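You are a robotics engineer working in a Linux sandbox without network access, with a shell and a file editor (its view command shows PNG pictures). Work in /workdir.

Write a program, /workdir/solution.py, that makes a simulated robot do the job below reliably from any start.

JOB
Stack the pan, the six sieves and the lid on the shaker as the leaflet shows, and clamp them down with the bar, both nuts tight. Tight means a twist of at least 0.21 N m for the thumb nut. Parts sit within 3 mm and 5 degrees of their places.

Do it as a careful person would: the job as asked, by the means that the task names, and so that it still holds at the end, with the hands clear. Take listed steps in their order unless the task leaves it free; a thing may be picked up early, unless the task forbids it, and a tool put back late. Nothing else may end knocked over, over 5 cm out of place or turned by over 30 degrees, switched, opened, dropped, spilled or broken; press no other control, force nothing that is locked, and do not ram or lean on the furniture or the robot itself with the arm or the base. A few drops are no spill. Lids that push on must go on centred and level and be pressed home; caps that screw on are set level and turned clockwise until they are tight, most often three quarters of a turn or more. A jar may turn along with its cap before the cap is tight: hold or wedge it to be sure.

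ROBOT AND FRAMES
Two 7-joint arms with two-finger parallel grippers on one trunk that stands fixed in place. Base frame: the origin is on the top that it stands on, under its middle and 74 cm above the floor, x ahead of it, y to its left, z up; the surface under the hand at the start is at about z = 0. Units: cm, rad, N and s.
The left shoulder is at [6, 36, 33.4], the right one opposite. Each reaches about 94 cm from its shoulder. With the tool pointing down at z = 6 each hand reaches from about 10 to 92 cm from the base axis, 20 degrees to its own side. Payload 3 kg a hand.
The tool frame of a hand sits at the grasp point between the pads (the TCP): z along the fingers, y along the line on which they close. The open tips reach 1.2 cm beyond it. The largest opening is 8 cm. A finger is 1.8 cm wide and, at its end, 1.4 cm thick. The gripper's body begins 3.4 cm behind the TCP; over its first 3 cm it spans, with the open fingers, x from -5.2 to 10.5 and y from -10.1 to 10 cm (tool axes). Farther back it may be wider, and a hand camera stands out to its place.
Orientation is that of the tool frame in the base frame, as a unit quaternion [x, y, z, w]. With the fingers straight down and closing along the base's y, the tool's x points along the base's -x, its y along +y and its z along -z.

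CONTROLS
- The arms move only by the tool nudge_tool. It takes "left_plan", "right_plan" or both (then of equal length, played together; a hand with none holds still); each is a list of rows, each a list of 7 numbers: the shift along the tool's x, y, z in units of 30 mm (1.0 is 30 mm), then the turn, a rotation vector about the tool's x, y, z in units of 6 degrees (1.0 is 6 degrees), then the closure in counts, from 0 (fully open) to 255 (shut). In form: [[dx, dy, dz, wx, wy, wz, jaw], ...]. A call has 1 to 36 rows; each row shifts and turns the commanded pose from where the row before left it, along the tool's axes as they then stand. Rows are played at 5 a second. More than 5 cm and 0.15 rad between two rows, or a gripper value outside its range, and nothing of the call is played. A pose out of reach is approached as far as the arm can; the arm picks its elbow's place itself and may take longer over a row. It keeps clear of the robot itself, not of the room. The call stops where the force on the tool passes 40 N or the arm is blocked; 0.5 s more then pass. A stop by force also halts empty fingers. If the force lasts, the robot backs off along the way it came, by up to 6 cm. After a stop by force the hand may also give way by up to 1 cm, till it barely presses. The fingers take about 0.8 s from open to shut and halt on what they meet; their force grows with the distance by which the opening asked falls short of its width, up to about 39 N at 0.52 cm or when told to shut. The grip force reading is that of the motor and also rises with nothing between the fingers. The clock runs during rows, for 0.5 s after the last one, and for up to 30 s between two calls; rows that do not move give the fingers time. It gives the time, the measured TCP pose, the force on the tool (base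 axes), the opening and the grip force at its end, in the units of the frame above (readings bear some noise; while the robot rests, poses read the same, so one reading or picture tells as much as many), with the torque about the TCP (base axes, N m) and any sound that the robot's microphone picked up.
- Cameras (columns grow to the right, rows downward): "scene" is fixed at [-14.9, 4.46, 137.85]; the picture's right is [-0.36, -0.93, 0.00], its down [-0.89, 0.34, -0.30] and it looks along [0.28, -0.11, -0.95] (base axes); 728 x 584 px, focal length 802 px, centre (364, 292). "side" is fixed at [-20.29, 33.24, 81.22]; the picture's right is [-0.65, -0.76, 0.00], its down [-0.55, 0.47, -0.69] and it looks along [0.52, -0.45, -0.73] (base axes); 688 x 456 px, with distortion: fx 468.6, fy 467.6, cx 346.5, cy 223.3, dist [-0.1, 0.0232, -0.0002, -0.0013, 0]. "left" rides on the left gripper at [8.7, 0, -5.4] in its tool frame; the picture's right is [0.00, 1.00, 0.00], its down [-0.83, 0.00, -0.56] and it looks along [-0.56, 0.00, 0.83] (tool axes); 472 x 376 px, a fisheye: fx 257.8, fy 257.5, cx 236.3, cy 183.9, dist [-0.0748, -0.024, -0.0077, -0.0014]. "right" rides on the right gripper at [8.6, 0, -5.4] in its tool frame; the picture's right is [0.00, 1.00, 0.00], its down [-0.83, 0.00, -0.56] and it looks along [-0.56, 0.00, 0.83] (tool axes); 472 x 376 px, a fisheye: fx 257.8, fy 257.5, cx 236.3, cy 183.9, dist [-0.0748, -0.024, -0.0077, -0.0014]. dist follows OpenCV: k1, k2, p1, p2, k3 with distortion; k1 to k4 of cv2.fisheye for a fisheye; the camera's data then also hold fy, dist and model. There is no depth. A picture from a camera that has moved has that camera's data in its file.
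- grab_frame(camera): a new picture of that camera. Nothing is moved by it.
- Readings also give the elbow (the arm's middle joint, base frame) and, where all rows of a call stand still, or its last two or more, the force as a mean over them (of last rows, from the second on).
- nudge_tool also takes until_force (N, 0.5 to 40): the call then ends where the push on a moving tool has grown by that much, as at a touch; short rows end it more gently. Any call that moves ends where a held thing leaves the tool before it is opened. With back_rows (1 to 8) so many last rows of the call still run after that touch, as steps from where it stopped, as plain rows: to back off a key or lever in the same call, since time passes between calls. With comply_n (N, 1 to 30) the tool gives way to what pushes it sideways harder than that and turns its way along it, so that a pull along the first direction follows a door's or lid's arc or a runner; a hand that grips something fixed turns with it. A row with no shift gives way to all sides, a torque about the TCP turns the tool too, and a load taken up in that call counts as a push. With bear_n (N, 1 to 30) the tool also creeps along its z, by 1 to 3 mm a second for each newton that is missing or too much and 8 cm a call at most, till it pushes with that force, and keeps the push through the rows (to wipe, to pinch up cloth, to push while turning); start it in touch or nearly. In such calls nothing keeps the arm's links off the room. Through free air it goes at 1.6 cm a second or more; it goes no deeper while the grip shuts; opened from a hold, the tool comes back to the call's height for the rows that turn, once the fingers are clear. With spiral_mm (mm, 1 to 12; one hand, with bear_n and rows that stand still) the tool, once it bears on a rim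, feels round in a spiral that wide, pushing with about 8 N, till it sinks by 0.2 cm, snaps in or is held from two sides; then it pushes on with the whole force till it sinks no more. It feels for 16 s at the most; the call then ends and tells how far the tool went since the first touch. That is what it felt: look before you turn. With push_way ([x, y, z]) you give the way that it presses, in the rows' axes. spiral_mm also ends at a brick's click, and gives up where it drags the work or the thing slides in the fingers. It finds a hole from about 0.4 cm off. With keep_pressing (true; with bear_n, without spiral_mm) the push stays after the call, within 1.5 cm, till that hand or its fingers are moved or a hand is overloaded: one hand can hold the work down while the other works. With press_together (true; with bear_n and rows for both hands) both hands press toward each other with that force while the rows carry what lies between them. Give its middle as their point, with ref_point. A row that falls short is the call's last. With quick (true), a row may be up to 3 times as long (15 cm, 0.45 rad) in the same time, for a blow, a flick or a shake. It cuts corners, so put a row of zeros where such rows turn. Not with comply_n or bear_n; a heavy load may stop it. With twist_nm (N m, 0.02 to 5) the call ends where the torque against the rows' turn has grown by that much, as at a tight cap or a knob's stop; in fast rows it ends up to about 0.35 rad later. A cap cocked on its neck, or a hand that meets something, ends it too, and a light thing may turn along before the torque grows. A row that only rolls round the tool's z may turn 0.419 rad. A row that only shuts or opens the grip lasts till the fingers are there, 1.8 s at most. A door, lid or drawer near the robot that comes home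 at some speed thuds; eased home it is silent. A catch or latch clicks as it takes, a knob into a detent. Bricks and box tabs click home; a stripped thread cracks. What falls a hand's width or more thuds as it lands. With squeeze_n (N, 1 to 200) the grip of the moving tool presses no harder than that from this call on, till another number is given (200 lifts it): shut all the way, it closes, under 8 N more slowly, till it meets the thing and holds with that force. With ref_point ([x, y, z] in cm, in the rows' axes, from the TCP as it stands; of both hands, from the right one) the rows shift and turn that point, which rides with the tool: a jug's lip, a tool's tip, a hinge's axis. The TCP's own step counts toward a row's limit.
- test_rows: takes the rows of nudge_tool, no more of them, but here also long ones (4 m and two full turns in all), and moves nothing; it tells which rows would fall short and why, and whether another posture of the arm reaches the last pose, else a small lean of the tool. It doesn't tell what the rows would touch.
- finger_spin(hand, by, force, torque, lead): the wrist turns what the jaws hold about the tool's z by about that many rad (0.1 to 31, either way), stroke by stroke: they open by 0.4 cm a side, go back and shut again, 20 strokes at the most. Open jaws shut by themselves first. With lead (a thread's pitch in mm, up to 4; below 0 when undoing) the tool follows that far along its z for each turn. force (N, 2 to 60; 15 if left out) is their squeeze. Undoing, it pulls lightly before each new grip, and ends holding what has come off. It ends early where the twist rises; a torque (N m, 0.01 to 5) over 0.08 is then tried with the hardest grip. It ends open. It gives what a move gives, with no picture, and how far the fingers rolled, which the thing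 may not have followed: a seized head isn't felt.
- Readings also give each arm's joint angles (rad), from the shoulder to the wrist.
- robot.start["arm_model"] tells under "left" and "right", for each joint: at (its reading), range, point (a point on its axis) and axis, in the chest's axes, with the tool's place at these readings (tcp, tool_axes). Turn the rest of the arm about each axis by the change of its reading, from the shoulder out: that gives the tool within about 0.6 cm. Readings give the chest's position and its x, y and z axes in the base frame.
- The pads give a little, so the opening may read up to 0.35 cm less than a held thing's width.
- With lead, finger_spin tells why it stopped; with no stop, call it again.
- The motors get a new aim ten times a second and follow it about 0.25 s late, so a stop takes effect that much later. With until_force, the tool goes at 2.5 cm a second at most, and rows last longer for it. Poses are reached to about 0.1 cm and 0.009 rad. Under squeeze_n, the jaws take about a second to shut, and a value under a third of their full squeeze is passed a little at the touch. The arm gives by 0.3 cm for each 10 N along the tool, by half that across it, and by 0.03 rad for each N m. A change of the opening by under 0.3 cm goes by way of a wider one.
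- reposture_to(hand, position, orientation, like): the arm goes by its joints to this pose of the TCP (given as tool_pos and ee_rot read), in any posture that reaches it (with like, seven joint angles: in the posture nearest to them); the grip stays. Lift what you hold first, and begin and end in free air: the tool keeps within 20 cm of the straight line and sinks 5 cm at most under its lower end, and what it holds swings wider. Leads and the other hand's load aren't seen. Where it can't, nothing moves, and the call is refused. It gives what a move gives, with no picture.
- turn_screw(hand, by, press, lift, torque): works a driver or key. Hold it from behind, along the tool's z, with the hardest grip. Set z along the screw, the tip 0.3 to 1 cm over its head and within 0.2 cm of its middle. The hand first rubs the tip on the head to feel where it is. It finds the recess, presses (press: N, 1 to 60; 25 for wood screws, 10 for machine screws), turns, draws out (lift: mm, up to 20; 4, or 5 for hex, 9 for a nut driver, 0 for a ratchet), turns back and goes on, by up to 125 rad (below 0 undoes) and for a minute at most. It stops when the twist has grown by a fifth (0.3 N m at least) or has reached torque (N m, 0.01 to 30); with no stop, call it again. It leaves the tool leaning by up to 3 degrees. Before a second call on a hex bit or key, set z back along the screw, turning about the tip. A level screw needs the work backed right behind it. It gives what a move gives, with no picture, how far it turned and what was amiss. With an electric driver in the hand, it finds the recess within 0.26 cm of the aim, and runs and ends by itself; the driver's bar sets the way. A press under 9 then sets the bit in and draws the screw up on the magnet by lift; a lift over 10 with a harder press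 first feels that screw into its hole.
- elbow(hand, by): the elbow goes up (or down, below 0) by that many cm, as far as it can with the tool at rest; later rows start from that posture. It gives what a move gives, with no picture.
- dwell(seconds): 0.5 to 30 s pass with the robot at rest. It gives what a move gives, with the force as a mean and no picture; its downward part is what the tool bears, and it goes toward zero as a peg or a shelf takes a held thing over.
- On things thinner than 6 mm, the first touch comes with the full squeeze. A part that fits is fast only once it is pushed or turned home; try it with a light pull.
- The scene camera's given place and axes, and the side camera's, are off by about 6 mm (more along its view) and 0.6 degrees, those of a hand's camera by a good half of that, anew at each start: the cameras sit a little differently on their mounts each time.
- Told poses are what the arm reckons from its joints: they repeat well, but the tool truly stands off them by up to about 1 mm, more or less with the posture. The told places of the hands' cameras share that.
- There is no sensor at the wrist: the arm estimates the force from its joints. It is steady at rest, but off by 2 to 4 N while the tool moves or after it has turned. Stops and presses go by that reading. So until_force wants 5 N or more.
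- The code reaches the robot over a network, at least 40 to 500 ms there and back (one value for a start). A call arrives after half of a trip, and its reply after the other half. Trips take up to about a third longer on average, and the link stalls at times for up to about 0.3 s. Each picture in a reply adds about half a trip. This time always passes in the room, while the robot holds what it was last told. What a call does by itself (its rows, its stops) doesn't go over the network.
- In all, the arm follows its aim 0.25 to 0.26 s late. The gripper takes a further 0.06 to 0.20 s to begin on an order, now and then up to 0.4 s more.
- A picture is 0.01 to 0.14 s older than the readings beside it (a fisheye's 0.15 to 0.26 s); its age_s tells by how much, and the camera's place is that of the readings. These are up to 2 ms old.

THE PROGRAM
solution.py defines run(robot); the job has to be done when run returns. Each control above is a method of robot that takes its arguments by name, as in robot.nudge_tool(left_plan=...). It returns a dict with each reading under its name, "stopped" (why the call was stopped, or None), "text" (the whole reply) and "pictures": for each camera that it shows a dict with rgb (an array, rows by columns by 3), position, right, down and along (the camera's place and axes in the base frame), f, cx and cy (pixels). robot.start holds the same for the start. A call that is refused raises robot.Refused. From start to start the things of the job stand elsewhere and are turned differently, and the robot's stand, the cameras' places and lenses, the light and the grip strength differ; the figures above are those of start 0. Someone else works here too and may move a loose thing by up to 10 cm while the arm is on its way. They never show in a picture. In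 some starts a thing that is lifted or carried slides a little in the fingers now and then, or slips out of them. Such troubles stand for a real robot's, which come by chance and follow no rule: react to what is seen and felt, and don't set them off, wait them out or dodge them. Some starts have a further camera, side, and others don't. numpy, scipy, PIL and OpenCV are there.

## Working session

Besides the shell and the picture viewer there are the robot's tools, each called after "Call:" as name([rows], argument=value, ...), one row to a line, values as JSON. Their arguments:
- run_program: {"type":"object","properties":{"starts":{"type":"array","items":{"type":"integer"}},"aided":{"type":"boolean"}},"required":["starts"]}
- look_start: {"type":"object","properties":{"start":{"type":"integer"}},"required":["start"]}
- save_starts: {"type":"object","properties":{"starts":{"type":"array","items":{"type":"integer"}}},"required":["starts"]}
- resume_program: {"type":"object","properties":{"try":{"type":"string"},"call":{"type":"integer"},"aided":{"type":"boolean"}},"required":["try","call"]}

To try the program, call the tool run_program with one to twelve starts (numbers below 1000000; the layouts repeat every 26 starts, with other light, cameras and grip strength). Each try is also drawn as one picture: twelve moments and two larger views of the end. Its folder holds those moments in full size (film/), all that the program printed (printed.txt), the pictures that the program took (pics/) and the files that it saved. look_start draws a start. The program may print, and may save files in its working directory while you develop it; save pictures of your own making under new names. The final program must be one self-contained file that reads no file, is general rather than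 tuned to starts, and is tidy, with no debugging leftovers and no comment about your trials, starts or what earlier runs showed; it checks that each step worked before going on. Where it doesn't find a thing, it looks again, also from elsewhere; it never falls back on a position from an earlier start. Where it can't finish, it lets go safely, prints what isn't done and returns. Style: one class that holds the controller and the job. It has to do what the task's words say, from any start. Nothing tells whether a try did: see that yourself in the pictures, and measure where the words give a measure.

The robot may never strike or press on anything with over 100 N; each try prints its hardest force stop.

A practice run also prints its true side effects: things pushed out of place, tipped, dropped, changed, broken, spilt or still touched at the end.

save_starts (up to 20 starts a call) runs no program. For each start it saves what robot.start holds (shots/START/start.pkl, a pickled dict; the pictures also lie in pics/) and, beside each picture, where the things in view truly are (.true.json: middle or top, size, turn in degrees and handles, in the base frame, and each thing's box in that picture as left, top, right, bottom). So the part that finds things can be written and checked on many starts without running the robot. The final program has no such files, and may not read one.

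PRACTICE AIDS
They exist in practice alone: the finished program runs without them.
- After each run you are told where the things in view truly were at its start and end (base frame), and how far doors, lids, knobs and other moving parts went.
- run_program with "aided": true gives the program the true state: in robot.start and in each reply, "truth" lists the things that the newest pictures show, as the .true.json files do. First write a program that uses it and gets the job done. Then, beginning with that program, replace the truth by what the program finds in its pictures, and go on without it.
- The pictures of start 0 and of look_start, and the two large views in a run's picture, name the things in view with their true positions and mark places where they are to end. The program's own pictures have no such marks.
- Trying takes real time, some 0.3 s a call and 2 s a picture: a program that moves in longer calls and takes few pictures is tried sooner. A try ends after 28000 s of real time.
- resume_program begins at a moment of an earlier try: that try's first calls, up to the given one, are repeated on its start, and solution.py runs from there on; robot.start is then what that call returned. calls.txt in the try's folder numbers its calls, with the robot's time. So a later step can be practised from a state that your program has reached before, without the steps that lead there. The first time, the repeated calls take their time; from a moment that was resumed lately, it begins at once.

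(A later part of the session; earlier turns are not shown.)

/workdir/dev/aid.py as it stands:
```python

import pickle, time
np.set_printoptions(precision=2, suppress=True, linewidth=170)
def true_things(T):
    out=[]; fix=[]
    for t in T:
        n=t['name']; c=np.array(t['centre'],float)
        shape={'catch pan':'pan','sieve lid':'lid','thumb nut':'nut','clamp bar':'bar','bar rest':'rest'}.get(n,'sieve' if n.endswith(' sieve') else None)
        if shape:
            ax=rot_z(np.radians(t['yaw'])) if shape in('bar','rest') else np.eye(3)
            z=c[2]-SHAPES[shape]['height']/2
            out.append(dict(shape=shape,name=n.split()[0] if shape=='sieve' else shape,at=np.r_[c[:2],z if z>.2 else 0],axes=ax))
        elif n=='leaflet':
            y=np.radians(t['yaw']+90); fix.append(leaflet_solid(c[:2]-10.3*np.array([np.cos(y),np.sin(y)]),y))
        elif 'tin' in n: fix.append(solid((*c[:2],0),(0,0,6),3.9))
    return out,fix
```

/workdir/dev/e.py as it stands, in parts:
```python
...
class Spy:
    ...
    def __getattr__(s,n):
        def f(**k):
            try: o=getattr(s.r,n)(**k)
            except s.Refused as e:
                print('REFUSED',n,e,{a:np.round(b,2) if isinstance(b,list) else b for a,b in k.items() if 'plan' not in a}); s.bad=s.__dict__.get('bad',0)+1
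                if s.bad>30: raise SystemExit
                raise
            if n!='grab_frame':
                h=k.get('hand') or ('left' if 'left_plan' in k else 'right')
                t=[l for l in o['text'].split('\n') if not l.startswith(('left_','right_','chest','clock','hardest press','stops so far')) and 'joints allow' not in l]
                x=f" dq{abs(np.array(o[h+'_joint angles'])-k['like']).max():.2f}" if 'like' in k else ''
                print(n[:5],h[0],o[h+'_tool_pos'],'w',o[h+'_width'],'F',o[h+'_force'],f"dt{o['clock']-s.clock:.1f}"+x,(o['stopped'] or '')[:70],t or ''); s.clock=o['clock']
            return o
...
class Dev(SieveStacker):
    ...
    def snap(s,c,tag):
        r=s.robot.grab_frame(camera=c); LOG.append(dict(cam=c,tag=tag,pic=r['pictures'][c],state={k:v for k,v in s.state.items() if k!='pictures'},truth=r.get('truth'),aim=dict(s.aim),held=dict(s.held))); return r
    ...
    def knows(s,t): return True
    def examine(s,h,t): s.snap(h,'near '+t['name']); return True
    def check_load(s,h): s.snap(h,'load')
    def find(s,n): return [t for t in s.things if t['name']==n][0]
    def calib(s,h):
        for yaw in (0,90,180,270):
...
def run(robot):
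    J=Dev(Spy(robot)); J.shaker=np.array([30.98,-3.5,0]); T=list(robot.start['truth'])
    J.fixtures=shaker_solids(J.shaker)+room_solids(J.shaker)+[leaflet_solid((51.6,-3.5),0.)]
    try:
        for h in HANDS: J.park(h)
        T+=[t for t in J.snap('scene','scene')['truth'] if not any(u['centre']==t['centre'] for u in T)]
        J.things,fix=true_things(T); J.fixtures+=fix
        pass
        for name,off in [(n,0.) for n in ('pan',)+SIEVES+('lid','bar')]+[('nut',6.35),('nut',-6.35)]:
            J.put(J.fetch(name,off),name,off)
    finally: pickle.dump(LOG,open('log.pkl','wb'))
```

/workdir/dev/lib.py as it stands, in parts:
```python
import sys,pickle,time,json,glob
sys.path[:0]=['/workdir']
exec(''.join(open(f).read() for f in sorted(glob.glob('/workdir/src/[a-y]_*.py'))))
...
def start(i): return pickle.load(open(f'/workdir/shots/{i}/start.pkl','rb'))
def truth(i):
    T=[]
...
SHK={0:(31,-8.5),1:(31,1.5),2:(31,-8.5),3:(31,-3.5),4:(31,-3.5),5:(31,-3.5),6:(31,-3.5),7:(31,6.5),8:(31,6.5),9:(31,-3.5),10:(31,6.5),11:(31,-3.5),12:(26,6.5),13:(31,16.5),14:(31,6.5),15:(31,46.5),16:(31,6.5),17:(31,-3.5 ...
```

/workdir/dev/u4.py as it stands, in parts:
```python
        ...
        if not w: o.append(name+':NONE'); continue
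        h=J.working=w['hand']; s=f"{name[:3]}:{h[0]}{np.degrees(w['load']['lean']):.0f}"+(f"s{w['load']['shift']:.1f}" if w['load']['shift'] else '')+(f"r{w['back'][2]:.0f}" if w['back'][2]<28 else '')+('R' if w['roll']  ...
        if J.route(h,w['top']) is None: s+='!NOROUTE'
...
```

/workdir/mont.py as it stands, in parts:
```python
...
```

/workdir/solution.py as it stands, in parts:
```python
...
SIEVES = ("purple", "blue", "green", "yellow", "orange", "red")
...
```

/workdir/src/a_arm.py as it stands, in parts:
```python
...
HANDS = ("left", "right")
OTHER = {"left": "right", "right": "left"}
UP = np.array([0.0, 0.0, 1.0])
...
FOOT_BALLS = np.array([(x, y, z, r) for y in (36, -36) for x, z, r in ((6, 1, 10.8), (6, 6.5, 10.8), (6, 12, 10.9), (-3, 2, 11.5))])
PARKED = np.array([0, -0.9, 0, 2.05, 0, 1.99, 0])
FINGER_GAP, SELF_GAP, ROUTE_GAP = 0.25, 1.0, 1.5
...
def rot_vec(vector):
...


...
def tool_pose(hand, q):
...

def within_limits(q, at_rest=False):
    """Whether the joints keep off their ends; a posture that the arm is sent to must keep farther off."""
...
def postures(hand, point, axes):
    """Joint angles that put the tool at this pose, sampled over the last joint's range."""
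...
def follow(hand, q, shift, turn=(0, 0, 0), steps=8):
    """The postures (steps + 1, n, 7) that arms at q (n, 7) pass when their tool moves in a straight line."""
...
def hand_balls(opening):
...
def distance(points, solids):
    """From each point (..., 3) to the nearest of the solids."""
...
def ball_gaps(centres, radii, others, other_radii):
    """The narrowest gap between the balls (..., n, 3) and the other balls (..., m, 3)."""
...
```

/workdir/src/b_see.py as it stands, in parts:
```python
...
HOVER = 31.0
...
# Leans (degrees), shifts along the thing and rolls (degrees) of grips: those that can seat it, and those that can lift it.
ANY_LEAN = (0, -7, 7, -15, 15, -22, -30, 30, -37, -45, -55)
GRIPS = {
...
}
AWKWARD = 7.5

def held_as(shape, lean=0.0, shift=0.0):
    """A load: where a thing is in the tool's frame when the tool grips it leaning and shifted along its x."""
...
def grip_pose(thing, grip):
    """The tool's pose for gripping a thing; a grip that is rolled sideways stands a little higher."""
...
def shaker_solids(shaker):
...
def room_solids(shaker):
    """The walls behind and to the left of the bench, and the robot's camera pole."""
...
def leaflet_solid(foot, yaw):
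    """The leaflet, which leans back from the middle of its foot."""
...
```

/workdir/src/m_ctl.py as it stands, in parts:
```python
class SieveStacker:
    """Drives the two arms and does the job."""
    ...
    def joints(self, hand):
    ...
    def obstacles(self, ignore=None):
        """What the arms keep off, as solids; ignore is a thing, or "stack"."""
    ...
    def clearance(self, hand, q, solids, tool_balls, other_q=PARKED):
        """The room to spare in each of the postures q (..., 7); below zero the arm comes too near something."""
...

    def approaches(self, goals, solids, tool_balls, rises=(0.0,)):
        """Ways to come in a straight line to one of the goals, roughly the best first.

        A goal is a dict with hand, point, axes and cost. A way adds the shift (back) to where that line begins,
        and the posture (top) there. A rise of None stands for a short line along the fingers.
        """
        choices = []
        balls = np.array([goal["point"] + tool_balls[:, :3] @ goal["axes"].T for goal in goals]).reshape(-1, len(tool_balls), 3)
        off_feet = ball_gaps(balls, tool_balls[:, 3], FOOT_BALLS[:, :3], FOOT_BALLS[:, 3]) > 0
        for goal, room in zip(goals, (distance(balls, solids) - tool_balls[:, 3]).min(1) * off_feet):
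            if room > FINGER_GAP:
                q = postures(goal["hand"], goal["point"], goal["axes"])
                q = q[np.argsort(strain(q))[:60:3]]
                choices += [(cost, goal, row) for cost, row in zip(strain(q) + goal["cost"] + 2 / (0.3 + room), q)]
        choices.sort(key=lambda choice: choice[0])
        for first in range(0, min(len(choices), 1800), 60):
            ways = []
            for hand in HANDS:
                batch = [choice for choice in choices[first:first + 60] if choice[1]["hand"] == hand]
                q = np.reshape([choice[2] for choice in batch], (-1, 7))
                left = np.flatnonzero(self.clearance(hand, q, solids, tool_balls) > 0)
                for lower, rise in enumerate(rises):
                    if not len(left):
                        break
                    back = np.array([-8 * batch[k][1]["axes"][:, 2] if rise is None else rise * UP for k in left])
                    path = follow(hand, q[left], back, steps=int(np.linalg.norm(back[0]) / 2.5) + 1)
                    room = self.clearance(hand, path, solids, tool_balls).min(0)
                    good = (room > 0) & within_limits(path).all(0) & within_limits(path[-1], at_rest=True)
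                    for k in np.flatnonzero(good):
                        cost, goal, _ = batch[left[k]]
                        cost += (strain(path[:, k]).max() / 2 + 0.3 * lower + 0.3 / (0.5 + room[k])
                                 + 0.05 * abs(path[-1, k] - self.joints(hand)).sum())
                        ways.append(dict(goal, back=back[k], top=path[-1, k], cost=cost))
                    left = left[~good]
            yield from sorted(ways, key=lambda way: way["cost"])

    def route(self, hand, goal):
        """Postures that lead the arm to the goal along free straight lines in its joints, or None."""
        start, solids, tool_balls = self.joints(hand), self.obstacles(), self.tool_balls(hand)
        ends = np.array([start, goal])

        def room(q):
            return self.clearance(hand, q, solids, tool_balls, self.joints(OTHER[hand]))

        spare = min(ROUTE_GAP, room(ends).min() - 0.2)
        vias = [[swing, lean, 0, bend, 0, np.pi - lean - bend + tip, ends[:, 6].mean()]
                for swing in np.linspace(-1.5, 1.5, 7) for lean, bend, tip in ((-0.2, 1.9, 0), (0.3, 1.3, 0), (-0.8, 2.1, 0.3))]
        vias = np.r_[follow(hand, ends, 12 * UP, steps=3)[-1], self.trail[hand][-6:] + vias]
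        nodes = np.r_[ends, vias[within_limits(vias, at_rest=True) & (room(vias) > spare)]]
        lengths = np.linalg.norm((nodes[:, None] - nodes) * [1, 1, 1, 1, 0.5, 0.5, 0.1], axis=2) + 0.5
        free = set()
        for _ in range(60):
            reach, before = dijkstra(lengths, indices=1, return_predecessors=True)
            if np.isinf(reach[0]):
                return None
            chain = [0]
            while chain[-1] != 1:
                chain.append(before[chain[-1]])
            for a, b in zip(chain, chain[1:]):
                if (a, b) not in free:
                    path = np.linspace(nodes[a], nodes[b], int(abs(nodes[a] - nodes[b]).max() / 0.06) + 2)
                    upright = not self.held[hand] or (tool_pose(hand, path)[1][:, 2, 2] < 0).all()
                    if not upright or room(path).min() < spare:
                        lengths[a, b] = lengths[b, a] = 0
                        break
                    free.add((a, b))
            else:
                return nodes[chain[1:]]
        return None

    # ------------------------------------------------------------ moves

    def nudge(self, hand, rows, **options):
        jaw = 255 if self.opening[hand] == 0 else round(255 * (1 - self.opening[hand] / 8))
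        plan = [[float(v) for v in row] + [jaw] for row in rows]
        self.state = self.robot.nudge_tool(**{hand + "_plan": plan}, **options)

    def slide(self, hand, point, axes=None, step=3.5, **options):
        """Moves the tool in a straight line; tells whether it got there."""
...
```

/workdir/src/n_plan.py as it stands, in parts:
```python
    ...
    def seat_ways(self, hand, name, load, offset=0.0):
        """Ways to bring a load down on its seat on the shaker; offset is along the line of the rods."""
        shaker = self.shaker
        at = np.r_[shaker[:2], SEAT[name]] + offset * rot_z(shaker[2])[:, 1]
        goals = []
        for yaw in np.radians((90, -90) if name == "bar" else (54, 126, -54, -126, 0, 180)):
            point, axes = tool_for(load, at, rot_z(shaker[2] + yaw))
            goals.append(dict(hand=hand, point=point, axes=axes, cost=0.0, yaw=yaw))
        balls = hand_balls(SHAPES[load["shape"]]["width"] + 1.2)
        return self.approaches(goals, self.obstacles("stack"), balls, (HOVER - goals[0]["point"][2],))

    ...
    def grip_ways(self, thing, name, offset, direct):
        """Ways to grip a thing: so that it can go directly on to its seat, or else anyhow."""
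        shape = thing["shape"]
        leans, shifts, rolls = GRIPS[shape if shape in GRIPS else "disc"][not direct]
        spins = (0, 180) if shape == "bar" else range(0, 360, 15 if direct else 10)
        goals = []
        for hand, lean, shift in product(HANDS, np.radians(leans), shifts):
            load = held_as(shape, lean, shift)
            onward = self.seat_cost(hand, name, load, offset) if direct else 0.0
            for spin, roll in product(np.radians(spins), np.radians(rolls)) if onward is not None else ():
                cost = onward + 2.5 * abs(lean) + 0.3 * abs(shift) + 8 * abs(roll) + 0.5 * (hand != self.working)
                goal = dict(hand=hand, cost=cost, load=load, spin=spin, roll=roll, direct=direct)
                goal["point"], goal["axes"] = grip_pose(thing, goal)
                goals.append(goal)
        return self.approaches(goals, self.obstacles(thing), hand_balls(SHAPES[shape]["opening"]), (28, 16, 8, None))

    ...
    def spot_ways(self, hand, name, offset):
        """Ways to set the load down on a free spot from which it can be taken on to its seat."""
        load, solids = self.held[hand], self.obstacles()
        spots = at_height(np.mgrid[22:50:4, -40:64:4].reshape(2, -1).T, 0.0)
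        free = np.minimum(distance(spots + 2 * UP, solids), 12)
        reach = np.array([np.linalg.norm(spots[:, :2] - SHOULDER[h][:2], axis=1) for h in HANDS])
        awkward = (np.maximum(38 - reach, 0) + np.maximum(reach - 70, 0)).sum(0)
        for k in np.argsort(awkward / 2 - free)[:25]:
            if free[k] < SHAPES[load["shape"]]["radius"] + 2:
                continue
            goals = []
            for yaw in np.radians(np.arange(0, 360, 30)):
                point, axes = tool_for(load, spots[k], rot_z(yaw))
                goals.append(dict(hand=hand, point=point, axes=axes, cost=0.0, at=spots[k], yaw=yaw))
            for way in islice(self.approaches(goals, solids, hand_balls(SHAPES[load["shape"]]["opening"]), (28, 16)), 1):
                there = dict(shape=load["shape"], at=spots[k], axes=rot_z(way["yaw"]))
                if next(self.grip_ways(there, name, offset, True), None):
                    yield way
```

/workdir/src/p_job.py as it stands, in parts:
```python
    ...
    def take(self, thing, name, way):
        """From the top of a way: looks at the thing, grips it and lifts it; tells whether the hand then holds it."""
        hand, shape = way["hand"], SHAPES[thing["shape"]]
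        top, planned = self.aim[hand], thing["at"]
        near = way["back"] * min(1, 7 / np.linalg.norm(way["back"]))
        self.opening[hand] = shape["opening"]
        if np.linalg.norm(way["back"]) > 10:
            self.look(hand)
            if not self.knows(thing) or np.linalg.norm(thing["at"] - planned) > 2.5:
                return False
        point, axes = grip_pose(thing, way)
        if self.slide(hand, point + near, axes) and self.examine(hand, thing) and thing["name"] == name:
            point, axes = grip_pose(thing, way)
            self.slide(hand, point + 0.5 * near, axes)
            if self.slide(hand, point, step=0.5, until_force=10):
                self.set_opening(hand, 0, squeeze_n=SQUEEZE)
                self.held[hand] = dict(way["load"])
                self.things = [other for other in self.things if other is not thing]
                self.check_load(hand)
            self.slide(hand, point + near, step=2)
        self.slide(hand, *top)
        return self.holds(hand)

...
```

```bash
cd /workdir; cat > dev/w6.py <<'E'
from lib import *
exec(open('aid.py').read())
class FR: pass
i=15
r=FR(); r.start=dict(start(i)); 
for h in HANDS: r.start[h+'_joint angles']=PARKED
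J=SieveStacker(r); J.things,fix=true_things(truth(i)); J.shaker=np.r_[SHK[i],0.]
fix.append(leaflet_solid((51.6,46.5),0.))
J.fixtures=fix+shaker_solids(J.shaker)+room_solids(J.shaker)
for t in J.things: print(t['name'],t['at'])
t=[t for t in J.things if t['name']=='purple'][0]
solids=J.obstacles(t); tb=hand_balls(7.7); out=[]
for hand in HANDS:
  for lean in range(-60,36,5):
    for spin in range(0,360,5):
        g=dict(load=held_as('sieve',np.radians(lean)),spin=np.radians(spin),roll=0)
        p,a=grip_pose(t,g); b=p+tb[:,:3]@a.T
        r1=(distance(b,solids)-tb[:,3]).min(); r2=ball_gaps(b,tb[:,3],FOOT_BALLS[:,:3],FOOT_BALLS[:,3])
        if r1<0 or r2<-1: continue
        q=postures(hand,p,a)
        if not len(q): continue
        c=J.clearance(hand,q,solids,tb); k=c.argmax()
        out.append((c[k],hand,lean,spin,r1,r2,q[k]))
out.sort(key=lambda o:-o[0])
for o in out[:25]: print(*[round(x,1) if isinstance(x,float) else x for x in o])
E
cd dev; python w6.py
```

```text
pan [37.8 15.9  0. ]
purple [15.1 48.6  0. ]
blue [11.6 73.2  0. ]
green [55.5 16.7  0. ]
yellow [37.  80.6  0. ]
orange [20.5 59.7  0. ]
red [26.4 33.9  0. ]
lid [15.3 16.   0. ]
bar [34.7 66.   0. ]
nut [44.7 44.3  0. ]
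nut [42.3 32.8  0. ]
0.7 left 10 230 1.3 0.7 [-0.74  0.38 -0.42  2.83 -2.44 -0.17 -0.98]
0.6 left 10 225 1.2 0.7 [-0.64  0.38 -0.57  2.89 -2.21 -0.16 -1.34]
0.5 left 10 235 1.1 0.7 [-0.85  0.39 -0.27  2.79 -2.67 -0.17 -0.62]
0.5 left 15 230 1.1 1.3 [-0.35  0.53 -0.8   2.84 -2.1  -0.35 -1.31]
0.4 left 10 240 1.0 0.7 [-0.83  0.38 -0.4   2.85 -2.37 -0.16 -0.95]
0.3 left 5 205 1.3 0.3 [-1.21  0.26 -0.1   2.97 -2.2   0.05 -1.81]
0.3 left 10 245 0.9 0.7 [ 2.32 -0.36  2.64  2.92 -2.08 -0.16 -1.24]
0.3 left 5 265 0.9 0.3 [-1.61  0.29  0.16  2.97 -2.2   0.05 -0.91]
0.3 left 10 250 0.9 0.7 [-0.85  0.33 -0.53  2.99 -1.85 -0.15 -1.45]
0.3 left 5 260 0.9 0.3 [-1.52  0.29  0.09  2.96 -2.22  0.04 -0.95]
0.2 left 10 255 0.8 0.7 [-0.96  0.34 -0.43  2.95 -1.98 -0.14 -1.24]
0.2 left 10 270 0.8 0.4 [-1.24  0.38 -0.06  2.82 -2.6  -0.14 -0.26]
0.2 left 10 260 0.8 0.8 [-1.05  0.34 -0.36  2.94 -2.02 -0.13 -1.13]
0.2 left 10 265 0.8 0.9 [-1.16  0.37 -0.14  2.83 -2.51 -0.14 -0.44]
0.2 left 5 210 1.4 0.2 [-0.89  0.32 -0.23  2.86 -2.64 -0.05 -1.09]
0.2 left 15 235 0.8 1.3 [-0.72  0.46 -0.37  2.73 -2.64 -0.27 -0.62]
0.2 left 5 255 0.9 0.2 [-1.5   0.29  0.08  2.97 -2.2   0.04 -1.06]
0.2 left 15 275 0.8 0.5 [-1.19  0.43 -0.19  2.8  -2.42 -0.23 -0.44]
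0.2 left 10 220 0.8 0.7 [-0.53  0.36 -0.71  2.97 -1.9  -0.15 -1.78]
0.1 left 5 215 1.5 0.1 [-1.24  0.26 -0.09  2.97 -2.19  0.04 -1.67]
0.1 left 15 270 0.7 1.2 [ 1.41 -0.51 -2.29  2.84  2.19 -0.27  1.61]
0.1 left 15 255 0.7 1.3 [-1.01  0.44 -0.19  2.73 -2.69 -0.26 -0.34]
0.1 left 15 265 0.7 1.4 [ 1.6  -0.48 -2.54  2.76  2.56 -0.25  1.1 ]
0.1 left 15 260 0.7 1.3 [-1.53  0.48  0.63  2.77  2.48 -0.26  1.14]
0.1 left 5 235 1.3 0.1 [-1.04  0.32 -0.15  2.87 -2.6  -0.05 -0.77]
```

```bash
cd /workdir; python - <<'E'
s=open('/workdir/src/m_ctl.py').read()
s=s.replace("def approaches(self, goals, solids, tool_balls, rises=(0.0,)):","def approaches(self, goals, solids, tool_balls, lines=((0.0, 0.0),)):")
s=s.replace("and the posture (top) there. A rise of None stands for a short line along the fingers.","and the posture (top) there. Each of the lines to try is a rise and a level shift square to the jaws.")
s=s.replace("for lower, rise in enumerate(rises):","for rank, (rise, aside) in enumerate(lines):")
s=s.replace("back = np.array([-8 * batch[k][1][\"axes\"][:, 2] if rise is None else rise * UP for k in left])","back = np.array([rise * UP + aside * np.cross(batch[k][1][\"axes\"][:, 1], UP) for k in left])")
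s=s.replace("0.3 * lower","0.2 * rank")
a=s.index("    def route("); b=s.index("    # ------------------------------------------------------------ moves")
s=s[:a]+'''    def route(self, hand, goal):
        """Postures that lead the arm to the goal along free straight lines in its joints, or None."""
        solids, tool_balls = self.obstacles(), self.tool_balls(hand)
        nodes = ends = np.array([self.joints(hand), goal])

        def room(q):
            return self.clearance(hand, q, solids, tool_balls, self.joints(OTHER[hand]))

        def upright(q):
            return tool_pose(hand, q)[1][..., 2, 2] < (-0.2 if self.held[hand] else 0.5)

        end_room, end_tcp = np.minimum(room(ends) - 0.2, ROUTE_GAP), tool_pose(hand, ends)[0]
        vias = [[swing, lean, 0, bend, 0, np.pi - lean - bend + tip, ends[:, 6].mean()]
                for swing in np.linspace(-1.5, 1.5, 7) for lean, bend, tip in ((-0.2, 1.9, 0), (0.3, 1.3, 0), (-0.8, 2.1, 0.3))]
        for shift in ((0, 0, 12), (10, 0, 10), (8, 8, 8), (8, -8, 8)):
            vias += list(follow(hand, ends, shift, steps=3)[-1])
        vias, tested, chance = np.array(vias + self.trail[hand][-6:]), {}, np.random.default_rng(0)
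        for spread in (0.25, 0.4, 0.6, 0.6):
            nodes = np.r_[nodes, vias[within_limits(vias, at_rest=True) & upright(vias) & (room(vias) > ROUTE_GAP)][:50]]
            lengths = np.linalg.norm((nodes[:, None] - nodes) * [1, 1, 1, 1, 0.5, 0.5, 0.1], axis=2) + 0.5
            for _ in range(50):
                for (a, b), free in tested.items():
                    lengths[a, b] = lengths[b, a] = lengths[a, b] * free
                reach, before = dijkstra(lengths, indices=1, return_predecessors=True)
                if np.isinf(reach[0]):
                    break
                chain = [0]
                while chain[-1] != 1:
                    chain.append(before[chain[-1]])
                for a, b in zip(chain, chain[1:]):
                    if (a, b) not in tested:
                        path = np.linspace(nodes[a], nodes[b], int(abs(nodes[a] - nodes[b]).max() / 0.06) + 2)
                        away = np.linalg.norm(tool_pose(hand, path)[0][:, None] - end_tcp, axis=2)
                        spare = np.minimum((end_room + np.maximum(away - 10, 0) / 10).min(1), ROUTE_GAP)
                        tested[a, b] = upright(path[1:]).all() and (room(path) > spare).all()
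                    if not tested[a, b]:
                        break
                else:
                    return nodes[chain[1:]]
            share = np.clip(chance.uniform(-0.5, 1.5, (400, 1)), 0, 1)
            vias = ends[0] + share * (ends[1] - ends[0]) + chance.normal(0, spread, (400, 7))
        return None

'''+s[b:]
open('/workdir/src/m_ctl.py','w').write(s)
s=open('/workdir/src/n_plan.py').read()
s=s.replace('(HOVER - goals[0]["point"][2],))','[(HOVER - goals[0]["point"][2], 0)])')
s=s.replace("(28, 16, 8, None))","GRIP_LINES)").replace("(28, 16)), 1)","GRIP_LINES[:2]), 1)")
open('/workdir/src/n_plan.py','w').write(s)
s=open('/workdir/src/b_see.py').read()
s=s.replace("AWKWARD = 7.5","GRIP_LINES = ((28, 0), (16, 0), (14, 10), (14, -10), (8, 0), (7, 7), (7, -7))\nAWKWARD = 7.5")
s=s.replace("ANY_LEAN = (0, -7, 7, -15, 15, -22, -30, 30, -37, -45, -55)","ANY_LEAN = (0, -7, 7, -15, 11, 15, -22, 22, -30, 30, -37, -45, -55)")
open('/workdir/src/b_see.py','w').write(s)
s=open('/workdir/dev/u4.py').read()
s=s.replace("""(f"r{w['back'][2]:.0f}" if w['back'][2]<28 else '')""","""(f"r{w['back'][2]:.0f},{np.hypot(*w['back'][:2]):.0f}" if w['back'][2]<28 else '')""")
open('/workdir/dev/u4.py','w').write(s)
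E
cd dev; (python u4.py $(seq 0 12) > /tmp/a.txt 2>&1 &  python u4.py $(seq 13 25) > /tmp/b.txt 2>&1; wait); cat /tmp/a.txt /tmp/b.txt | cut -c1-330
```

```text
0 pan:r0r14,10/5.3 pur:l0/3.5 blu:r0/3.3 gre:r-45/6.4 yel:r-7/1.5>RELAY[42. 32.] ora:r0/2.7 red:l0/3.1 lid:l0/2.5 bar:l0s2.0/6.0 nut:l30/3.0>RELAY[30. 12.]+ nut:r0/4.9 9.0
1 pan:r0/2.9 pur:r0/4.2 blu:r0r16,0/3.1+ gre:l0/3.4 yel:r0/3.4 ora:l0/2.7 red:r0/2.7 lid:r-15/2.2>RELAY[38. 24.] bar:r-15s6.4r16,0/4.9>RELAY[38. 24.] nut:r0/3.7 nut:r0/2.8 6.3
2 pan:l15r14,10/3.3>RELAY[ 42. -24.] pur:l0r14,10/4.4+ blu:r0/3.3 gre:l0/3.4 yel:r0/3.2 ora:r0/2.7 red:l0/3.8 lid:l0/2.2 bar:l0/2.5 nut:r0/5.6 nut:r0r14,10/3.7 6.3
3 pan:l0/3.4+ pur:r0/3.3 blu:r0/3.0+ gre:r0/2.3 yel:l0/3.9 ora:r0/2.9 red:r0/2.5 lid:l0/2.5 bar:l0/1.8 nut:l0/3.3 nut:l-22/2.8>RELAY[ 38. -24.] 5.5
4 pan:r0/3.3 pur:r0/2.8 blu:l0r14,10/4.4 gre:l0/3.6 yel:r0/3.0 ora:r0/4.6+ red:l0/3.7 lid:r0/2.3 bar:l0/2.2 nut:l0r14,10/3.4 nut:r0/3.5 5.3
5 pan:l0/3.5 pur:l0/3.2 blu:r0/3.0 gre:r0r14,10/4.9 yel:r0/2.5 ora:r0/2.5 red:r-45/7.1 lid:r0/1.5 bar:l15R/5.0>RELAY[38. 28.] nut:l-37/3.6>RELAY[38. 28.] nut:l0/2.8 5.4
6 pan:l22/2.6>RELAY[42. 12.] pur:r0r14,10/4.4+ blu:r0/2.8 gre:l0/3.2 yel:l0/3.9 ora:l0/3.0 red:l0/2.8 lid:r0/1.8 bar:r0/2.5 nut:r0/3.7 nut:l0/3.0 7.3
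7 pan:l15/2.5>RELAY[ 34. -28.] pur:r0r16,0/5.6+ blu:l0/4.0 gre:l0/3.5 yel:r0/4.0 ora:r0/2.9 red:l0/2.8 lid:l0/1.9 bar:l0s2.0/2.7 nut:r0/3.2 nut:r0/2.2 6.0
8 pan:l0r14,10/3.9 pur:l0/3.4 blu:r0/3.7 gre:l0/3.0 yel:l0/2.3 ora:l-15/2.3>RELAY[ 30. -28.] red:l0/2.4 lid:l0/1.6 bar:l-15/3.2 nut:r0/4.3 nut:r0/2.5 5.4
9 pan:r0/3.0 pur:r0/3.3 blu:r0r14,10/3.6 gre:r0/3.2 yel:r0/2.7 ora:r0/2.7 red:l0/2.7 lid:l-22/2.3>RELAY[38. 16.] bar:l0/1.4 nut:l0/3.6 nut:r0/4.3 5.1
10 pan:r0/3.3 pur:r0/4.9+ blu:r0/3.0 gre:l0/4.3 yel:r7r14,10/3.3>RELAY[ 38. -12.]+ ora:l0/3.3 red:l0/2.0 lid:l0/2.6 bar:l0/1.5 nut:l0r14,10/4.4 nut:r0/3.2 4.6
11 pan:l0/4.2 pur:r0/3.2 blu:r0/2.7 gre:r0r14,10/4.6 yel:l0/4.4 ora:l0/3.0 red:l0/2.6 lid:l0/1.8 bar:r0s-1.6R/4.7>RELAY[30. 20.] nut:l0/3.0 nut:l0r14,10/4.2++ 4.0
12 pan:l0/4.0 pur:r0/5.5+ blu:r0r8,0/5.2+ gre:r0/3.7 yel:l0/3.4 ora:r0/3.8 red:r0/2.3 lid:r-45/5.1 bar:r0/2.3+ nut:l0/3.0 nut:r0/2.9 3.7
13 pan:r0r14,10/5.0+ pur:r0/3.5 blu:l0/4.2 gre:r0r14,10/6.0+ yel:l0r7,7/7.2 ora:l-22/2.3>RELAY[ 38. -12.] red:r0/3.1 lid:r0/1.8 bar:l0s3.2/4.1>RELAY[38. -4.] nut:l0/2.5 nut:l0/4.0 8.1
14 pan:l11r16,0/2.2>RELAY[ 42. -24.] pur:r30/3.8>RELAY[ 42. -24.]+ blu:r0r14,10/3.5+ gre:r-45/7.3 yel:r0r14,10/3.9+ ora:l0r14,10/5.9 red:r0/3.3 lid:r0/2.1 bar:l-15/3.5 nut:l0/2.7 nut:r0/4.2 6.0
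15 pan:l-45/6.6 purple:NONE blu:l-45/6.2 gre:l-45/7.0 yel:l-45/6.7 ora:l-45/6.5 red:r0/3.3>RELAY[22.  0.]+ lid:l-45/4.4 bar:l-15/4.4 nut:l-15/1.5>RELAY[22.  0.] nut:l0/3.9 4.7
16 pan:r0/4.0 pur:r0/3.7 blu:r0/2.7 gre:l0/3.3 yel:l0r14,10/5.0 ora:r15/2.5>RELAY[42. 20.] red:r0/2.2 lid:r0/1.4 bar:l-45/3.4>RELAY[ 46. -20.] nut:l0/2.6 nut:l0/2.7 5.7
17 pan:l0/3.3 pur:l0/2.8 blu:r0r14,10/4.0+ gre:l0/3.4 yel:r0/3.1 ora:r0/2.9 red:r0/4.8+ lid:l0/2.9 bar:l0s-2.0/3.6 nut:l30/6.3>RELAY[ 38. -24.] nut:r0/3.9 5.5
18 pan:r0/3.7 pur:r0/3.6 blu:r0r16,0/3.3 gre:r0r14,10/4.4 yel:l0/4.2 ora:l-30/2.0>RELAY[22. -4.] red:r0/2.9 lid:r0/1.5 bar:l-30s6.4R/7.9>RELAY[38. -4.] nut:l0/2.5 nut:l0/4.0 7.8
19 pan:l0r14,10/4.4+ pur:r0/5.6+ blu:r0/2.9 gre:l0r14,10/3.8+ yel:l-30/2.1>RELAY[ 38. -28.]+ ora:r0/3.1 red:r0/2.6 lid:r0/2.2 bar:l0/2.6 nut:l30/3.7>RELAY[ 38. -28.] nut:r0/2.9 8.0
20 pan:l0/3.4+ pur:r0r14,10/5.3 blu:l0r14,10/6.5+ gre:l0/3.7 yel:r0/3.3 ora:r0/2.8 red:l0/2.7 lid:r0/2.2 bar:r0/3.0 nut:r0/2.4 nut:r0/2.3 6.0
21 pan:r0r16,0/4.8 pur:l-45/7.1 blu:l-45/6.1 gre:r0/3.1 yel:l0/1.4>RELAY[ 46. -20.] ora:l-45/6.9 red:r0/3.0 lid:r0/1.7 bar:l-15/4.7 nut:r0/2.8 nut:r0/2.5 4.0
22 pan:l-45/7.1 pur:l-45/6.5 blu:l-45/7.4 gre:r7/3.5>RELAY[ 38. -12.] yel:l-45/6.7 ora:l-55/3.8>RELAY[ 38. -12.]+ red:r0/3.0 lid:r0/1.8+ bar:l0/1.1>RELAY[22.  0.] nut:l-22/1.9>RELAY[22.  0.] nut:r0/5.4 5.6
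23 pan:l0/3.7 pur:r0/3.7 blu:l0/5.1 gre:l0/3.9 yel:r0/3.2 ora:r0/2.8 red:l0/2.9 lid:l0/1.7 bar:l0/2.2 nut:l15r14,10/2.7>RELAY[ 42. -24.] nut:r0/4.6 5.3
24 pan:l0r16,0/4.5 pur:r0/3.4 blu:r0/2.8 gre:l0/3.8 yel:l0/4.0 ora:l0r16,0/3.2 red:r0/2.6 lid:l0/2.8 bar:l0/2.4 nut:l0/2.5 nut:r-15/3.0>RELAY[34. 12.] 6.9
25 pan:l0/3.9 pur:r0/6.5+ blu:r0/3.2 gre:l30r16,0/3.5>RELAY[ 38. -24.] yel:r0/3.5 ora:l11r8,0/5.0>RELAY[ 38. -24.]+ red:r0/2.7 lid:r0/2.2 bar:r15/3.1+ nut:l7r14,10/2.6>RELAY[ 42. -28.] nut:l0/2.9 6.1
```

```bash
cd /workdir; cat >> dev/w6.py <<'E'
print()
for o in out[:6]:
    _,hand,lean,spin,_,_,q=o
    p,a=tool_pose(hand,q)
    for rise,aside in GRIP_LINES+((5,10),(5,-10)):
        back=rise*UP+aside*np.cross(a[:,1],UP)
        path=follow(hand,q[None],back[None],steps=8)
        print(lean,spin,back,J.clearance(hand,path,solids,tb).min().round(1),within_limits(path).all(),within_limits(path[-1],True),path[-1,0])
E
cd dev; python w6.py | tail -56 | head -30
```

```text
0.1 left 5 235 1.3 0.1 [-1.04  0.32 -0.15  2.87 -2.6  -0.05 -0.77]

10 230 [ 0.  0. 28.] -1.3 False [False] [ 0.08 -0.73 -0.66  2.74 -3.51 -1.21  0.63]
10 230 [ 0.  0. 16.] 0.4 False [False] [ 0.18 -0.41 -0.92  2.86 -3.57 -0.77  0.55]
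10 230 [-6.43 -7.66 14.  ] -6.6 False [False] [-0.06 -0.66 -0.59  3.18 -3.57 -0.75  0.7 ]
10 230 [ 6.43  7.66 14.  ] -1.0 False [False] [ 0.1   0.2  -1.09  2.52 -2.91 -0.72 -0.32]
10 230 [0. 0. 8.] 0.4 False [False] [ 0.03  0.13 -1.04  2.83 -2.92 -0.42 -0.35]
10 230 [-4.5  -5.36  7.  ] -5.5 False [False] [ 0.22 -0.02 -1.13  3.03 -3.23 -0.3   0.05]
10 230 [4.5  5.36 7.  ] 0.7 False [False] [-0.18  0.33 -0.86  2.63 -2.68 -0.51 -0.59]
10 230 [-6.43 -7.66  5.  ] -9.1 False [False] [-0.11  0.09 -1.02  3.1  -2.95 -0.16 -0.46]
10 230 [6.43 7.66 5.  ] -1.5 False [False] [-0.28  0.44 -0.76  2.54 -2.58 -0.53 -0.67]
10 225 [ 0.  0. 28.] -0.3 False [False] [ 1.29  0.69 -2.52  2.73 -2.83 -1.18 -0.73]
10 225 [ 0.  0. 16.] 0.3 False [False] [ 1.15  0.4  -2.24  2.85 -2.77 -0.75 -0.67]
10 225 [-7.07 -7.07 14.  ] -5.4 False [False] [ 1.32  0.6  -2.62  3.16 -2.85 -0.69 -0.86]
10 225 [ 7.07  7.07 14.  ] -0.9 False [False] [ 0.39  0.39 -1.42  2.55 -2.65 -0.77 -0.67]
10 225 [0. 0. 8.] 0.4 True [False] [ 0.31  0.24 -1.38  2.86 -2.7  -0.45 -0.71]
10 225 [-4.95 -4.95  7.  ] -5.9 False [False] [ 0.66  0.11 -1.75  3.03 -2.95 -0.3  -0.5 ]
10 225 [4.95 4.95 7.  ] 0.6 False [False] [ 0.06  0.42 -1.11  2.67 -2.48 -0.56 -0.87]
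10 225 [-7.07 -7.07  5.  ] -8.7 False [False] [ 0.11  0.13 -1.37  3.12 -2.83 -0.16 -0.81]
10 225 [7.07 7.07 5.  ] -1.4 False [False] [-0.06  0.52 -0.98  2.57 -2.38 -0.58 -0.93]
10 235 [ 0.  0. 28.] 0.5 False [False] [-0.2  -0.62 -0.51  2.72 -3.39 -1.15  0.48]
10 235 [ 0.  0. 16.] 0.5 False [False] [-0.23 -0.27 -0.62  2.84 -3.35 -0.71  0.31]
10 235 [-5.74 -8.19 14.  ] -5.4 False [False] [-0.28 -0.56 -0.43  3.16 -3.41 -0.69  0.55]
10 235 [ 5.74  8.19 14.  ] -0.5 False [False] [-0.3   0.13 -0.69  2.52 -3.03 -0.7  -0.13]
10 235 [0. 0. 8.] 0.4 False [False] [-0.34  0.09 -0.65  2.83 -3.02 -0.42 -0.15]
10 235 [-4.02 -5.73  7.  ] -5.5 False [False] [-0.28 -0.01 -0.66  3.03 -3.15 -0.3   0.03]
10 235 [4.02 5.73 7.  ] 0.5 False [False] [-0.46  0.27 -0.57  2.61 -2.85 -0.49 -0.34]
10 235 [-5.74 -8.19  5.  ] -9.1 False [False] [-0.42  0.07 -0.62  3.1  -3.   -0.16 -0.24]
10 235 [5.74 8.19 5.  ] -1.0 False [False] [-0.53  0.39 -0.51  2.51 -2.77 -0.49 -0.41]
15 230 [ 0.  0. 28.] -1.0 False [False] [ 1.13  0.7  -2.38  2.71 -2.81 -1.24 -0.72]
```

```bash
cd /workdir; python - <<'E'
s=open('/workdir/src/m_ctl.py').read()
s=s.replace("lines=((0.0, 0.0),)","lines=((0, 0, 0),)")
s=s.replace("""A way adds the shift (back) to where that line begins,
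        and the posture (top) there. Each of the lines to try is a rise and a level shift square to the jaws.""","""A way adds the shift (back) and the turn to where that
        line begins, and the posture (top) there. Each of the lines to try is a rise, a level shift square to
        the jaws and a change of the lean.""")
s=s.replace("for rank, (rise, aside) in enumerate(lines):","for rank, (rise, aside, lean) in enumerate(lines):")
s=s.replace("""                    back = np.array([rise * UP + aside * np.cross(batch[k][1]["axes"][:, 1], UP) for k in left])
                    path = follow(hand, q[left], back, steps=""","""                    jaws = np.array([batch[k][1]["axes"][:, 1] for k in left])
                    back, turn = rise * UP + aside * np.cross(jaws, UP), -lean * jaws
                    path = follow(hand, q[left], back, turn, steps=""")
s=s.replace("back=back[k], top=","back=back[k], turn=turn[k], top=")
open('/workdir/src/m_ctl.py','w').write(s)
s=open('/workdir/src/n_plan.py').read()
s=s.replace('[(HOVER - goals[0]["point"][2], 0)])','[(HOVER - goals[0]["point"][2], 0, 0)])')
open('/workdir/src/n_plan.py','w').write(s)
s=open('/workdir/src/b_see.py').read()
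s=s.replace("GRIP_LINES = ((28, 0), (16, 0), (14, 10), (14, -10), (8, 0), (7, 7), (7, -7))","GRIP_LINES = ((28, 0, 0), (16, 0, 0), (14, 10, 0), (14, -10, 0), (8, 0, 0), (9, 9, 0.4), (9, -9, -0.4))")
open('/workdir/src/b_see.py','w').write(s)
s=open('/workdir/src/a_arm.py').read()
s+='''

def back_along(way, point, axes, length=np.inf):
    """The pose that lies so far back along a way from the pose at its end."""
    share = min(1.0, length / np.linalg.norm(way["back"]))
    return point + share * way["back"], rot_vec(share * way["turn"]) @ axes
'''
open('/workdir/src/a_arm.py','w').write(s)
s=open('/workdir/src/p_job.py').read()
s=s.replace("""        near = way["back"] * min(1, 7 / np.linalg.norm(way["back"]))\n""","")
s=s.replace("self.slide(hand, point + near, axes) and","self.slide(hand, *back_along(way, point, axes, 7)) and")
s=s.replace("self.slide(hand, point + 0.5 * near, axes)","self.slide(hand, *back_along(way, point, axes, 3.5))")
s=s.replace("self.slide(hand, point, step=0.5","self.slide(hand, point, axes, step=0.5")
s=s.replace("self.slide(hand, point + near, step=2)","self.slide(hand, *back_along(way, point, axes, 7), step=2)")
open('/workdir/src/p_job.py','w').write(s)
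E
cd dev; python u4.py 15 13 12;  cd ..; cat src/[a-y]_*.py dev/aid.py dev/e.py > solution.py
```

```text
15 pan:l-45/6.6 pur:l7r9,9/8.3>RELAY[22.  0.]+ blu:l-45/6.2 gre:l-45/7.0 yel:l-45/6.7 ora:l-45/6.5 red:r0/3.3>RELAY[22.  0.]+ lid:l-45/4.4 bar:l-15/4.4 nut:l-15/1.5>RELAY[22.  0.] nut:l0/3.9 4.8
13 pan:r0r14,10/5.0+ pur:r0/3.5 blu:l0/4.2 gre:r0r14,10/6.0+ yel:l-22/2.7>RELAY[ 38. -12.] ora:l0r9,9/7.3+ red:r0/3.1 lid:r0/1.8 bar:l0s3.2/4.1>RELAY[38. -4.] nut:l0/2.5 nut:l0/4.0 5.8
12 pan:l0/4.0 pur:r0/5.5+ blu:r0r8,0/5.2+ gre:r0/3.7 yel:l0/3.4 ora:r0/3.8 red:r0/2.3 lid:r-45/5.1 bar:r0/2.3+ nut:l0/3.0 nut:r0/2.9 4.9
```

Call:
run_program(starts=[4], aided=true)

```text
start 4: the program crashed; ended at 289 s after 162 calls; force stops 0; side effects: none; picture: runs/016_start4/film.png
truly, at the start (base frame, cm): catch pan middle [40.5, -22.8, 1.4], turned -67.0 degrees; purple sieve middle [17.9, 8.7, 1.3], turned 122.0 degrees; blue sieve middle [45.6, 5.3, 1.3], turned 78.0 degrees; green sieve middle [18.1, -25.4, 1.3], turned 36.0 degrees; yellow sieve middle [29.5, 22.2, 1.3], turned 144.0 degrees; orange sieve middle [7.2, 13.5, 1.3], turned -2.0 degrees; red sieve middle [29.5, -20.6, 1.3], turned 49.0 degrees; sieve lid middle [40.0, -40.1, 1.6], turned -123.0 degrees; clamp bar middle [49.7, 29.1, 0.6], turned -7.0 degrees; thumb nut middle [22.8, -32.7, 0.9], turned 2.0 degrees; thumb nut middle [52.6, -29.9, 0.9], turned 125.0 degrees; iron powder tin middle [65.0, -48.5, 4.5], turned -96.0 degrees; leaflet middle [61.9, -3.5, 13.3], turned -90.0 degrees
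truly, at the end (base frame, cm): catch pan middle [31.0, -3.5, 6.8], turned -58.0 degrees; purple sieve middle [31.0, -3.5, 8.9], turned 176.0 degrees; blue sieve middle [31.0, -3.5, 10.9], turned 39.0 degrees; green sieve middle [31.0, -3.5, 12.9], turned 75.0 degrees; yellow sieve middle [31.0, -3.5, 14.9], turned 153.0 degrees; orange sieve middle [31.0, -3.5, 16.9], turned -68.0 degrees; red sieve middle [31.1, -3.6, 18.9], turned 40.0 degrees; sieve lid middle [45.4, -35.5, 1.6], turned -125.0 degrees; clamp bar middle [49.7, 29.1, 0.6], turned -7.0 degrees; thumb nut middle [22.8, -32.7, 0.9], turned 2.0 degrees; thumb nut middle [52.6, -29.9, 0.9], turned 125.0 degrees; iron powder tin middle [65.0, -48.5, 4.5], turned -96.0 degrees; bronze powder tin middle [66.0, -59.0, 4.5], turned -81.0 degrees; flanged bronze bush middle [37.0, -69.9, 1.7], turned -90.0 degrees
.07 F [0.2, 2.0, -2.4] dt2.3 dq0.14  
repos l [29.46, -20.58, 30.11] w 7.07 F [0.6, 0.8, -0.7] dt2.5 dq0.03  
nudge l [29.48, -20.52, 9.1] w 7.68 F [1.2, 1.1, -0.5] dt2.9  
nudge l [29.42, -20.47, 5.58] w 7.68 F [0.3, 1.3, -1.1] dt2.3  
nudge l [29.51, -20.52, 2.12] w 7.68 F [1.0, 0.2, 2.0] dt2.3  
nudge l [29.5, -20.62, 2.1] w 5.86 F [-0.3, 0.5, 0.5] dt2.5  
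nudge l [29.46, -20.57, 9.05] w 5.86 F [1.8, 0.1, -0.5] dt2.5  
nudge l [29.46, -20.59, 30.17] w 5.86 F [-0.3, 0.7, -0.1] dt2.3  
repos l [31.01, -3.43, 31.0] w 5.86 F [0.6, -0.8, 0.6] dt2.3 dq0.01  
PUT red [30.98 -3.5  19.85] -54.0 [ 0.89 -0.21  0.11  2.37  0.03  0.99  0.04]
nudge l [30.96, -3.55, 21.29] w 5.86 F [0.0, -0.2, 0.6] dt2.2  
nudge l [31.0, -3.55, 19.76] w 5.86 F [0.6, 0.8, 0.8] dt4.5 stopped in row 14 (left hand): the force on the tool changed by as muc ["stopped in row 14 (left hand): the force on the tool changed by as much as was asked; the commanded pose now lies on the row's line, as far along as the tool got"]
TOUCH red [ 0.02 -0.05 -0.09]
nudge l [31.0, -3.56, 19.75] w 7.07 F [0.6, 1.1, 0.8] dt2.0  
nudge l [30.94, -3.42, 23.84] w 7.07 F [0.7, 0.8, -0.8] dt1.3  
nudge l [30.92, -3.38, 31.01] w 7.07 F [0.0, 0.8, -1.0] dt2.2  
TRUE [('red sieve', [31.1, -3.6, 18.9], 0)]
repos l [53.84, 22.04, 45.21] w 7.07 F [0.1, 1.8, -0.3] dt3.4 dq0.02  
repos l [26.85, 36.04, 61.97] w 7.07 F [0.8, 1.3, 0.3] dt3.1 dq0.01  
repos r [39.97, -40.08, 30.79] w 7.1 F [1.1, -1.7, 2.4] dt2.5 dq0.01  
nudge r [39.96, -40.11, 9.8] w 4.51 F [-0.2, -0.6, 0.4] dt3.4  
nudge r [39.99, -40.11, 6.32] w 4.51 F [2.6, -1.2, 1.7] dt2.2  
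nudge r [40.0, -40.14, 2.71] w 4.51 F [-1.0, -0.5, -0.6] dt2.6  
nudge r [39.99, -40.14, 2.72] w 0.0 F [-0.7, -0.5, -0.9] dt2.4  
nudge r [39.9, -40.07, 9.75] w 0.0 F [-2.4, -1.9, -2.8] dt2.5  
nudge r [39.93, -40.13, 30.72] w 0.0 F [-2.5, 0.7, -1.9] dt2.2  
Traceback (most recent call last):
  File "solution.py", line 751, in run
    J.put(J.fetch(name,off),name,off)
          ~~~~~~~^^^^^^^^^^
  File "solution.py", line 668, in fetch
    thing = self.find(name)
  File "solution.py", line 718, in find
    def find(s,n): return [t for t in s.things if t['name']==n][0]
                          ~~~~~~~~~~~~~~~~~~~~~~~~~~~~~~~~~~~~~^^^
IndexError: list index out of range
```

```bash
cd /workdir; python - <<'E'
import pickle
L=pickle.load(open('/workdir/runs/016_start4/log.pkl','rb'))
for l in L[-9:]: print(l['tag'],l['cam'],l['state']['clock'],[t['centre'] for t in l['truth'] if 'lid' in t['name']])
E
tail -22 runs/016_start4/calls.txt | cut -c1-120; grep TOUCH runs/016_start4/printed.txt
```

```text
top left 235.3 [[40.0, -40.1, 1.6]]
near red left 238.2 [[40.0, -40.1, 1.6]]
load left 245.3 [[40.0, -40.1, 1.6]]
carry red left 252.4 [[40.0, -40.1, 1.6]]
above red left 254.6 [[40.0, -40.1, 1.6]]
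placed red left 262.4 [[40.0, -40.1, 1.6]]
top right 273.6 [[40.0, -40.1, 1.6]]
near lid right 277.0 [[45.4, -35.5, 1.6]]
load right 284.2 [[45.4, -35.5, 1.6]]
140 250.1 s nudge_tool
141 252.4 s reposture_to
142 252.9 s grab_frame
143 254.6 s nudge_tool
144 255.1 s grab_frame
145 259.1 s nudge_tool
146 261.1 s nudge_tool
147 262.4 s nudge_tool
148 262.8 s grab_frame
149 264.6 s nudge_tool
150 268.0 s reposture_to
151 271.1 s reposture_to
152 273.6 s reposture_to
153 274.1 s grab_frame
154 277.0 s nudge_tool
155 277.5 s grab_frame
156 279.2 s nudge_tool
157 281.8 s nudge_tool
158 284.2 s nudge_tool
159 284.6 s grab_frame
160 286.7 s nudge_tool
161 288.9 s nudge_tool
TOUCH pan [ 0.01 -0.01 -0.03]
TOUCH purple [ 0.04  0.04 -0.04]
TOUCH blue [ 0.02 -0.05 -0.13]
TOUCH green [ 0.02  0.02 -0.05]
TOUCH yellow [ 0.09  0.04 -0.01]
TOUCH orange [-0.01 -0.01 -0.06]
TOUCH red [ 0.02 -0.05 -0.09]
```

```bash
cd /workdir; python - <<'E'
s=open('dev/e.py').read()
s=s.replace("""    def examine(s,h,t): s.snap(h,'near '+t['name']); return True
""","""    def examine(s,h,t):
        T,_=true_things(s.snap(h,'near '+t['name'])['truth']); T=[u for u in T if u['name']==t['name']]
        u=min(T,key=lambda u:np.linalg.norm(u['at']-t['at'])); d=np.linalg.norm(u['at']-t['at']); t.update(u); return d<1
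""")
s=s.replace("T=list(robot.start['truth'])","T=list(robot.start.get('truth') or [])")
s=s.replace("""        for name,off in [(n,0.) for n in ('pan',)+SIEVES+('lid','bar')]+[('nut',6.35),('nut',-6.35)]:
""","""        J.placed=[t['name'] for t in J.things if t['at'][2]>5]
        if J.placed: J.placed=list(('pan',)+SIEVES+('lid','bar'))[:max((('pan',)+SIEVES+('lid','bar')).index(n) for n in J.placed if n!='nut')+1]
        J.things=[t for t in J.things if t['at'][2]<5]
        for name,off in ([(n,0.) for n in ('pan',)+SIEVES+('lid','bar')]+[('nut',6.35),('nut',-6.35)])[len(J.placed):]:
""")
s=s.replace("and 'joints allow' not in l]","and 'joints allow' not in l and not l.startswith('stopped in')]")
open('dev/e.py','w').write(s)
E
cat src/[a-y]_*.py dev/aid.py dev/e.py > solution.py
```

```text
(no output)
```

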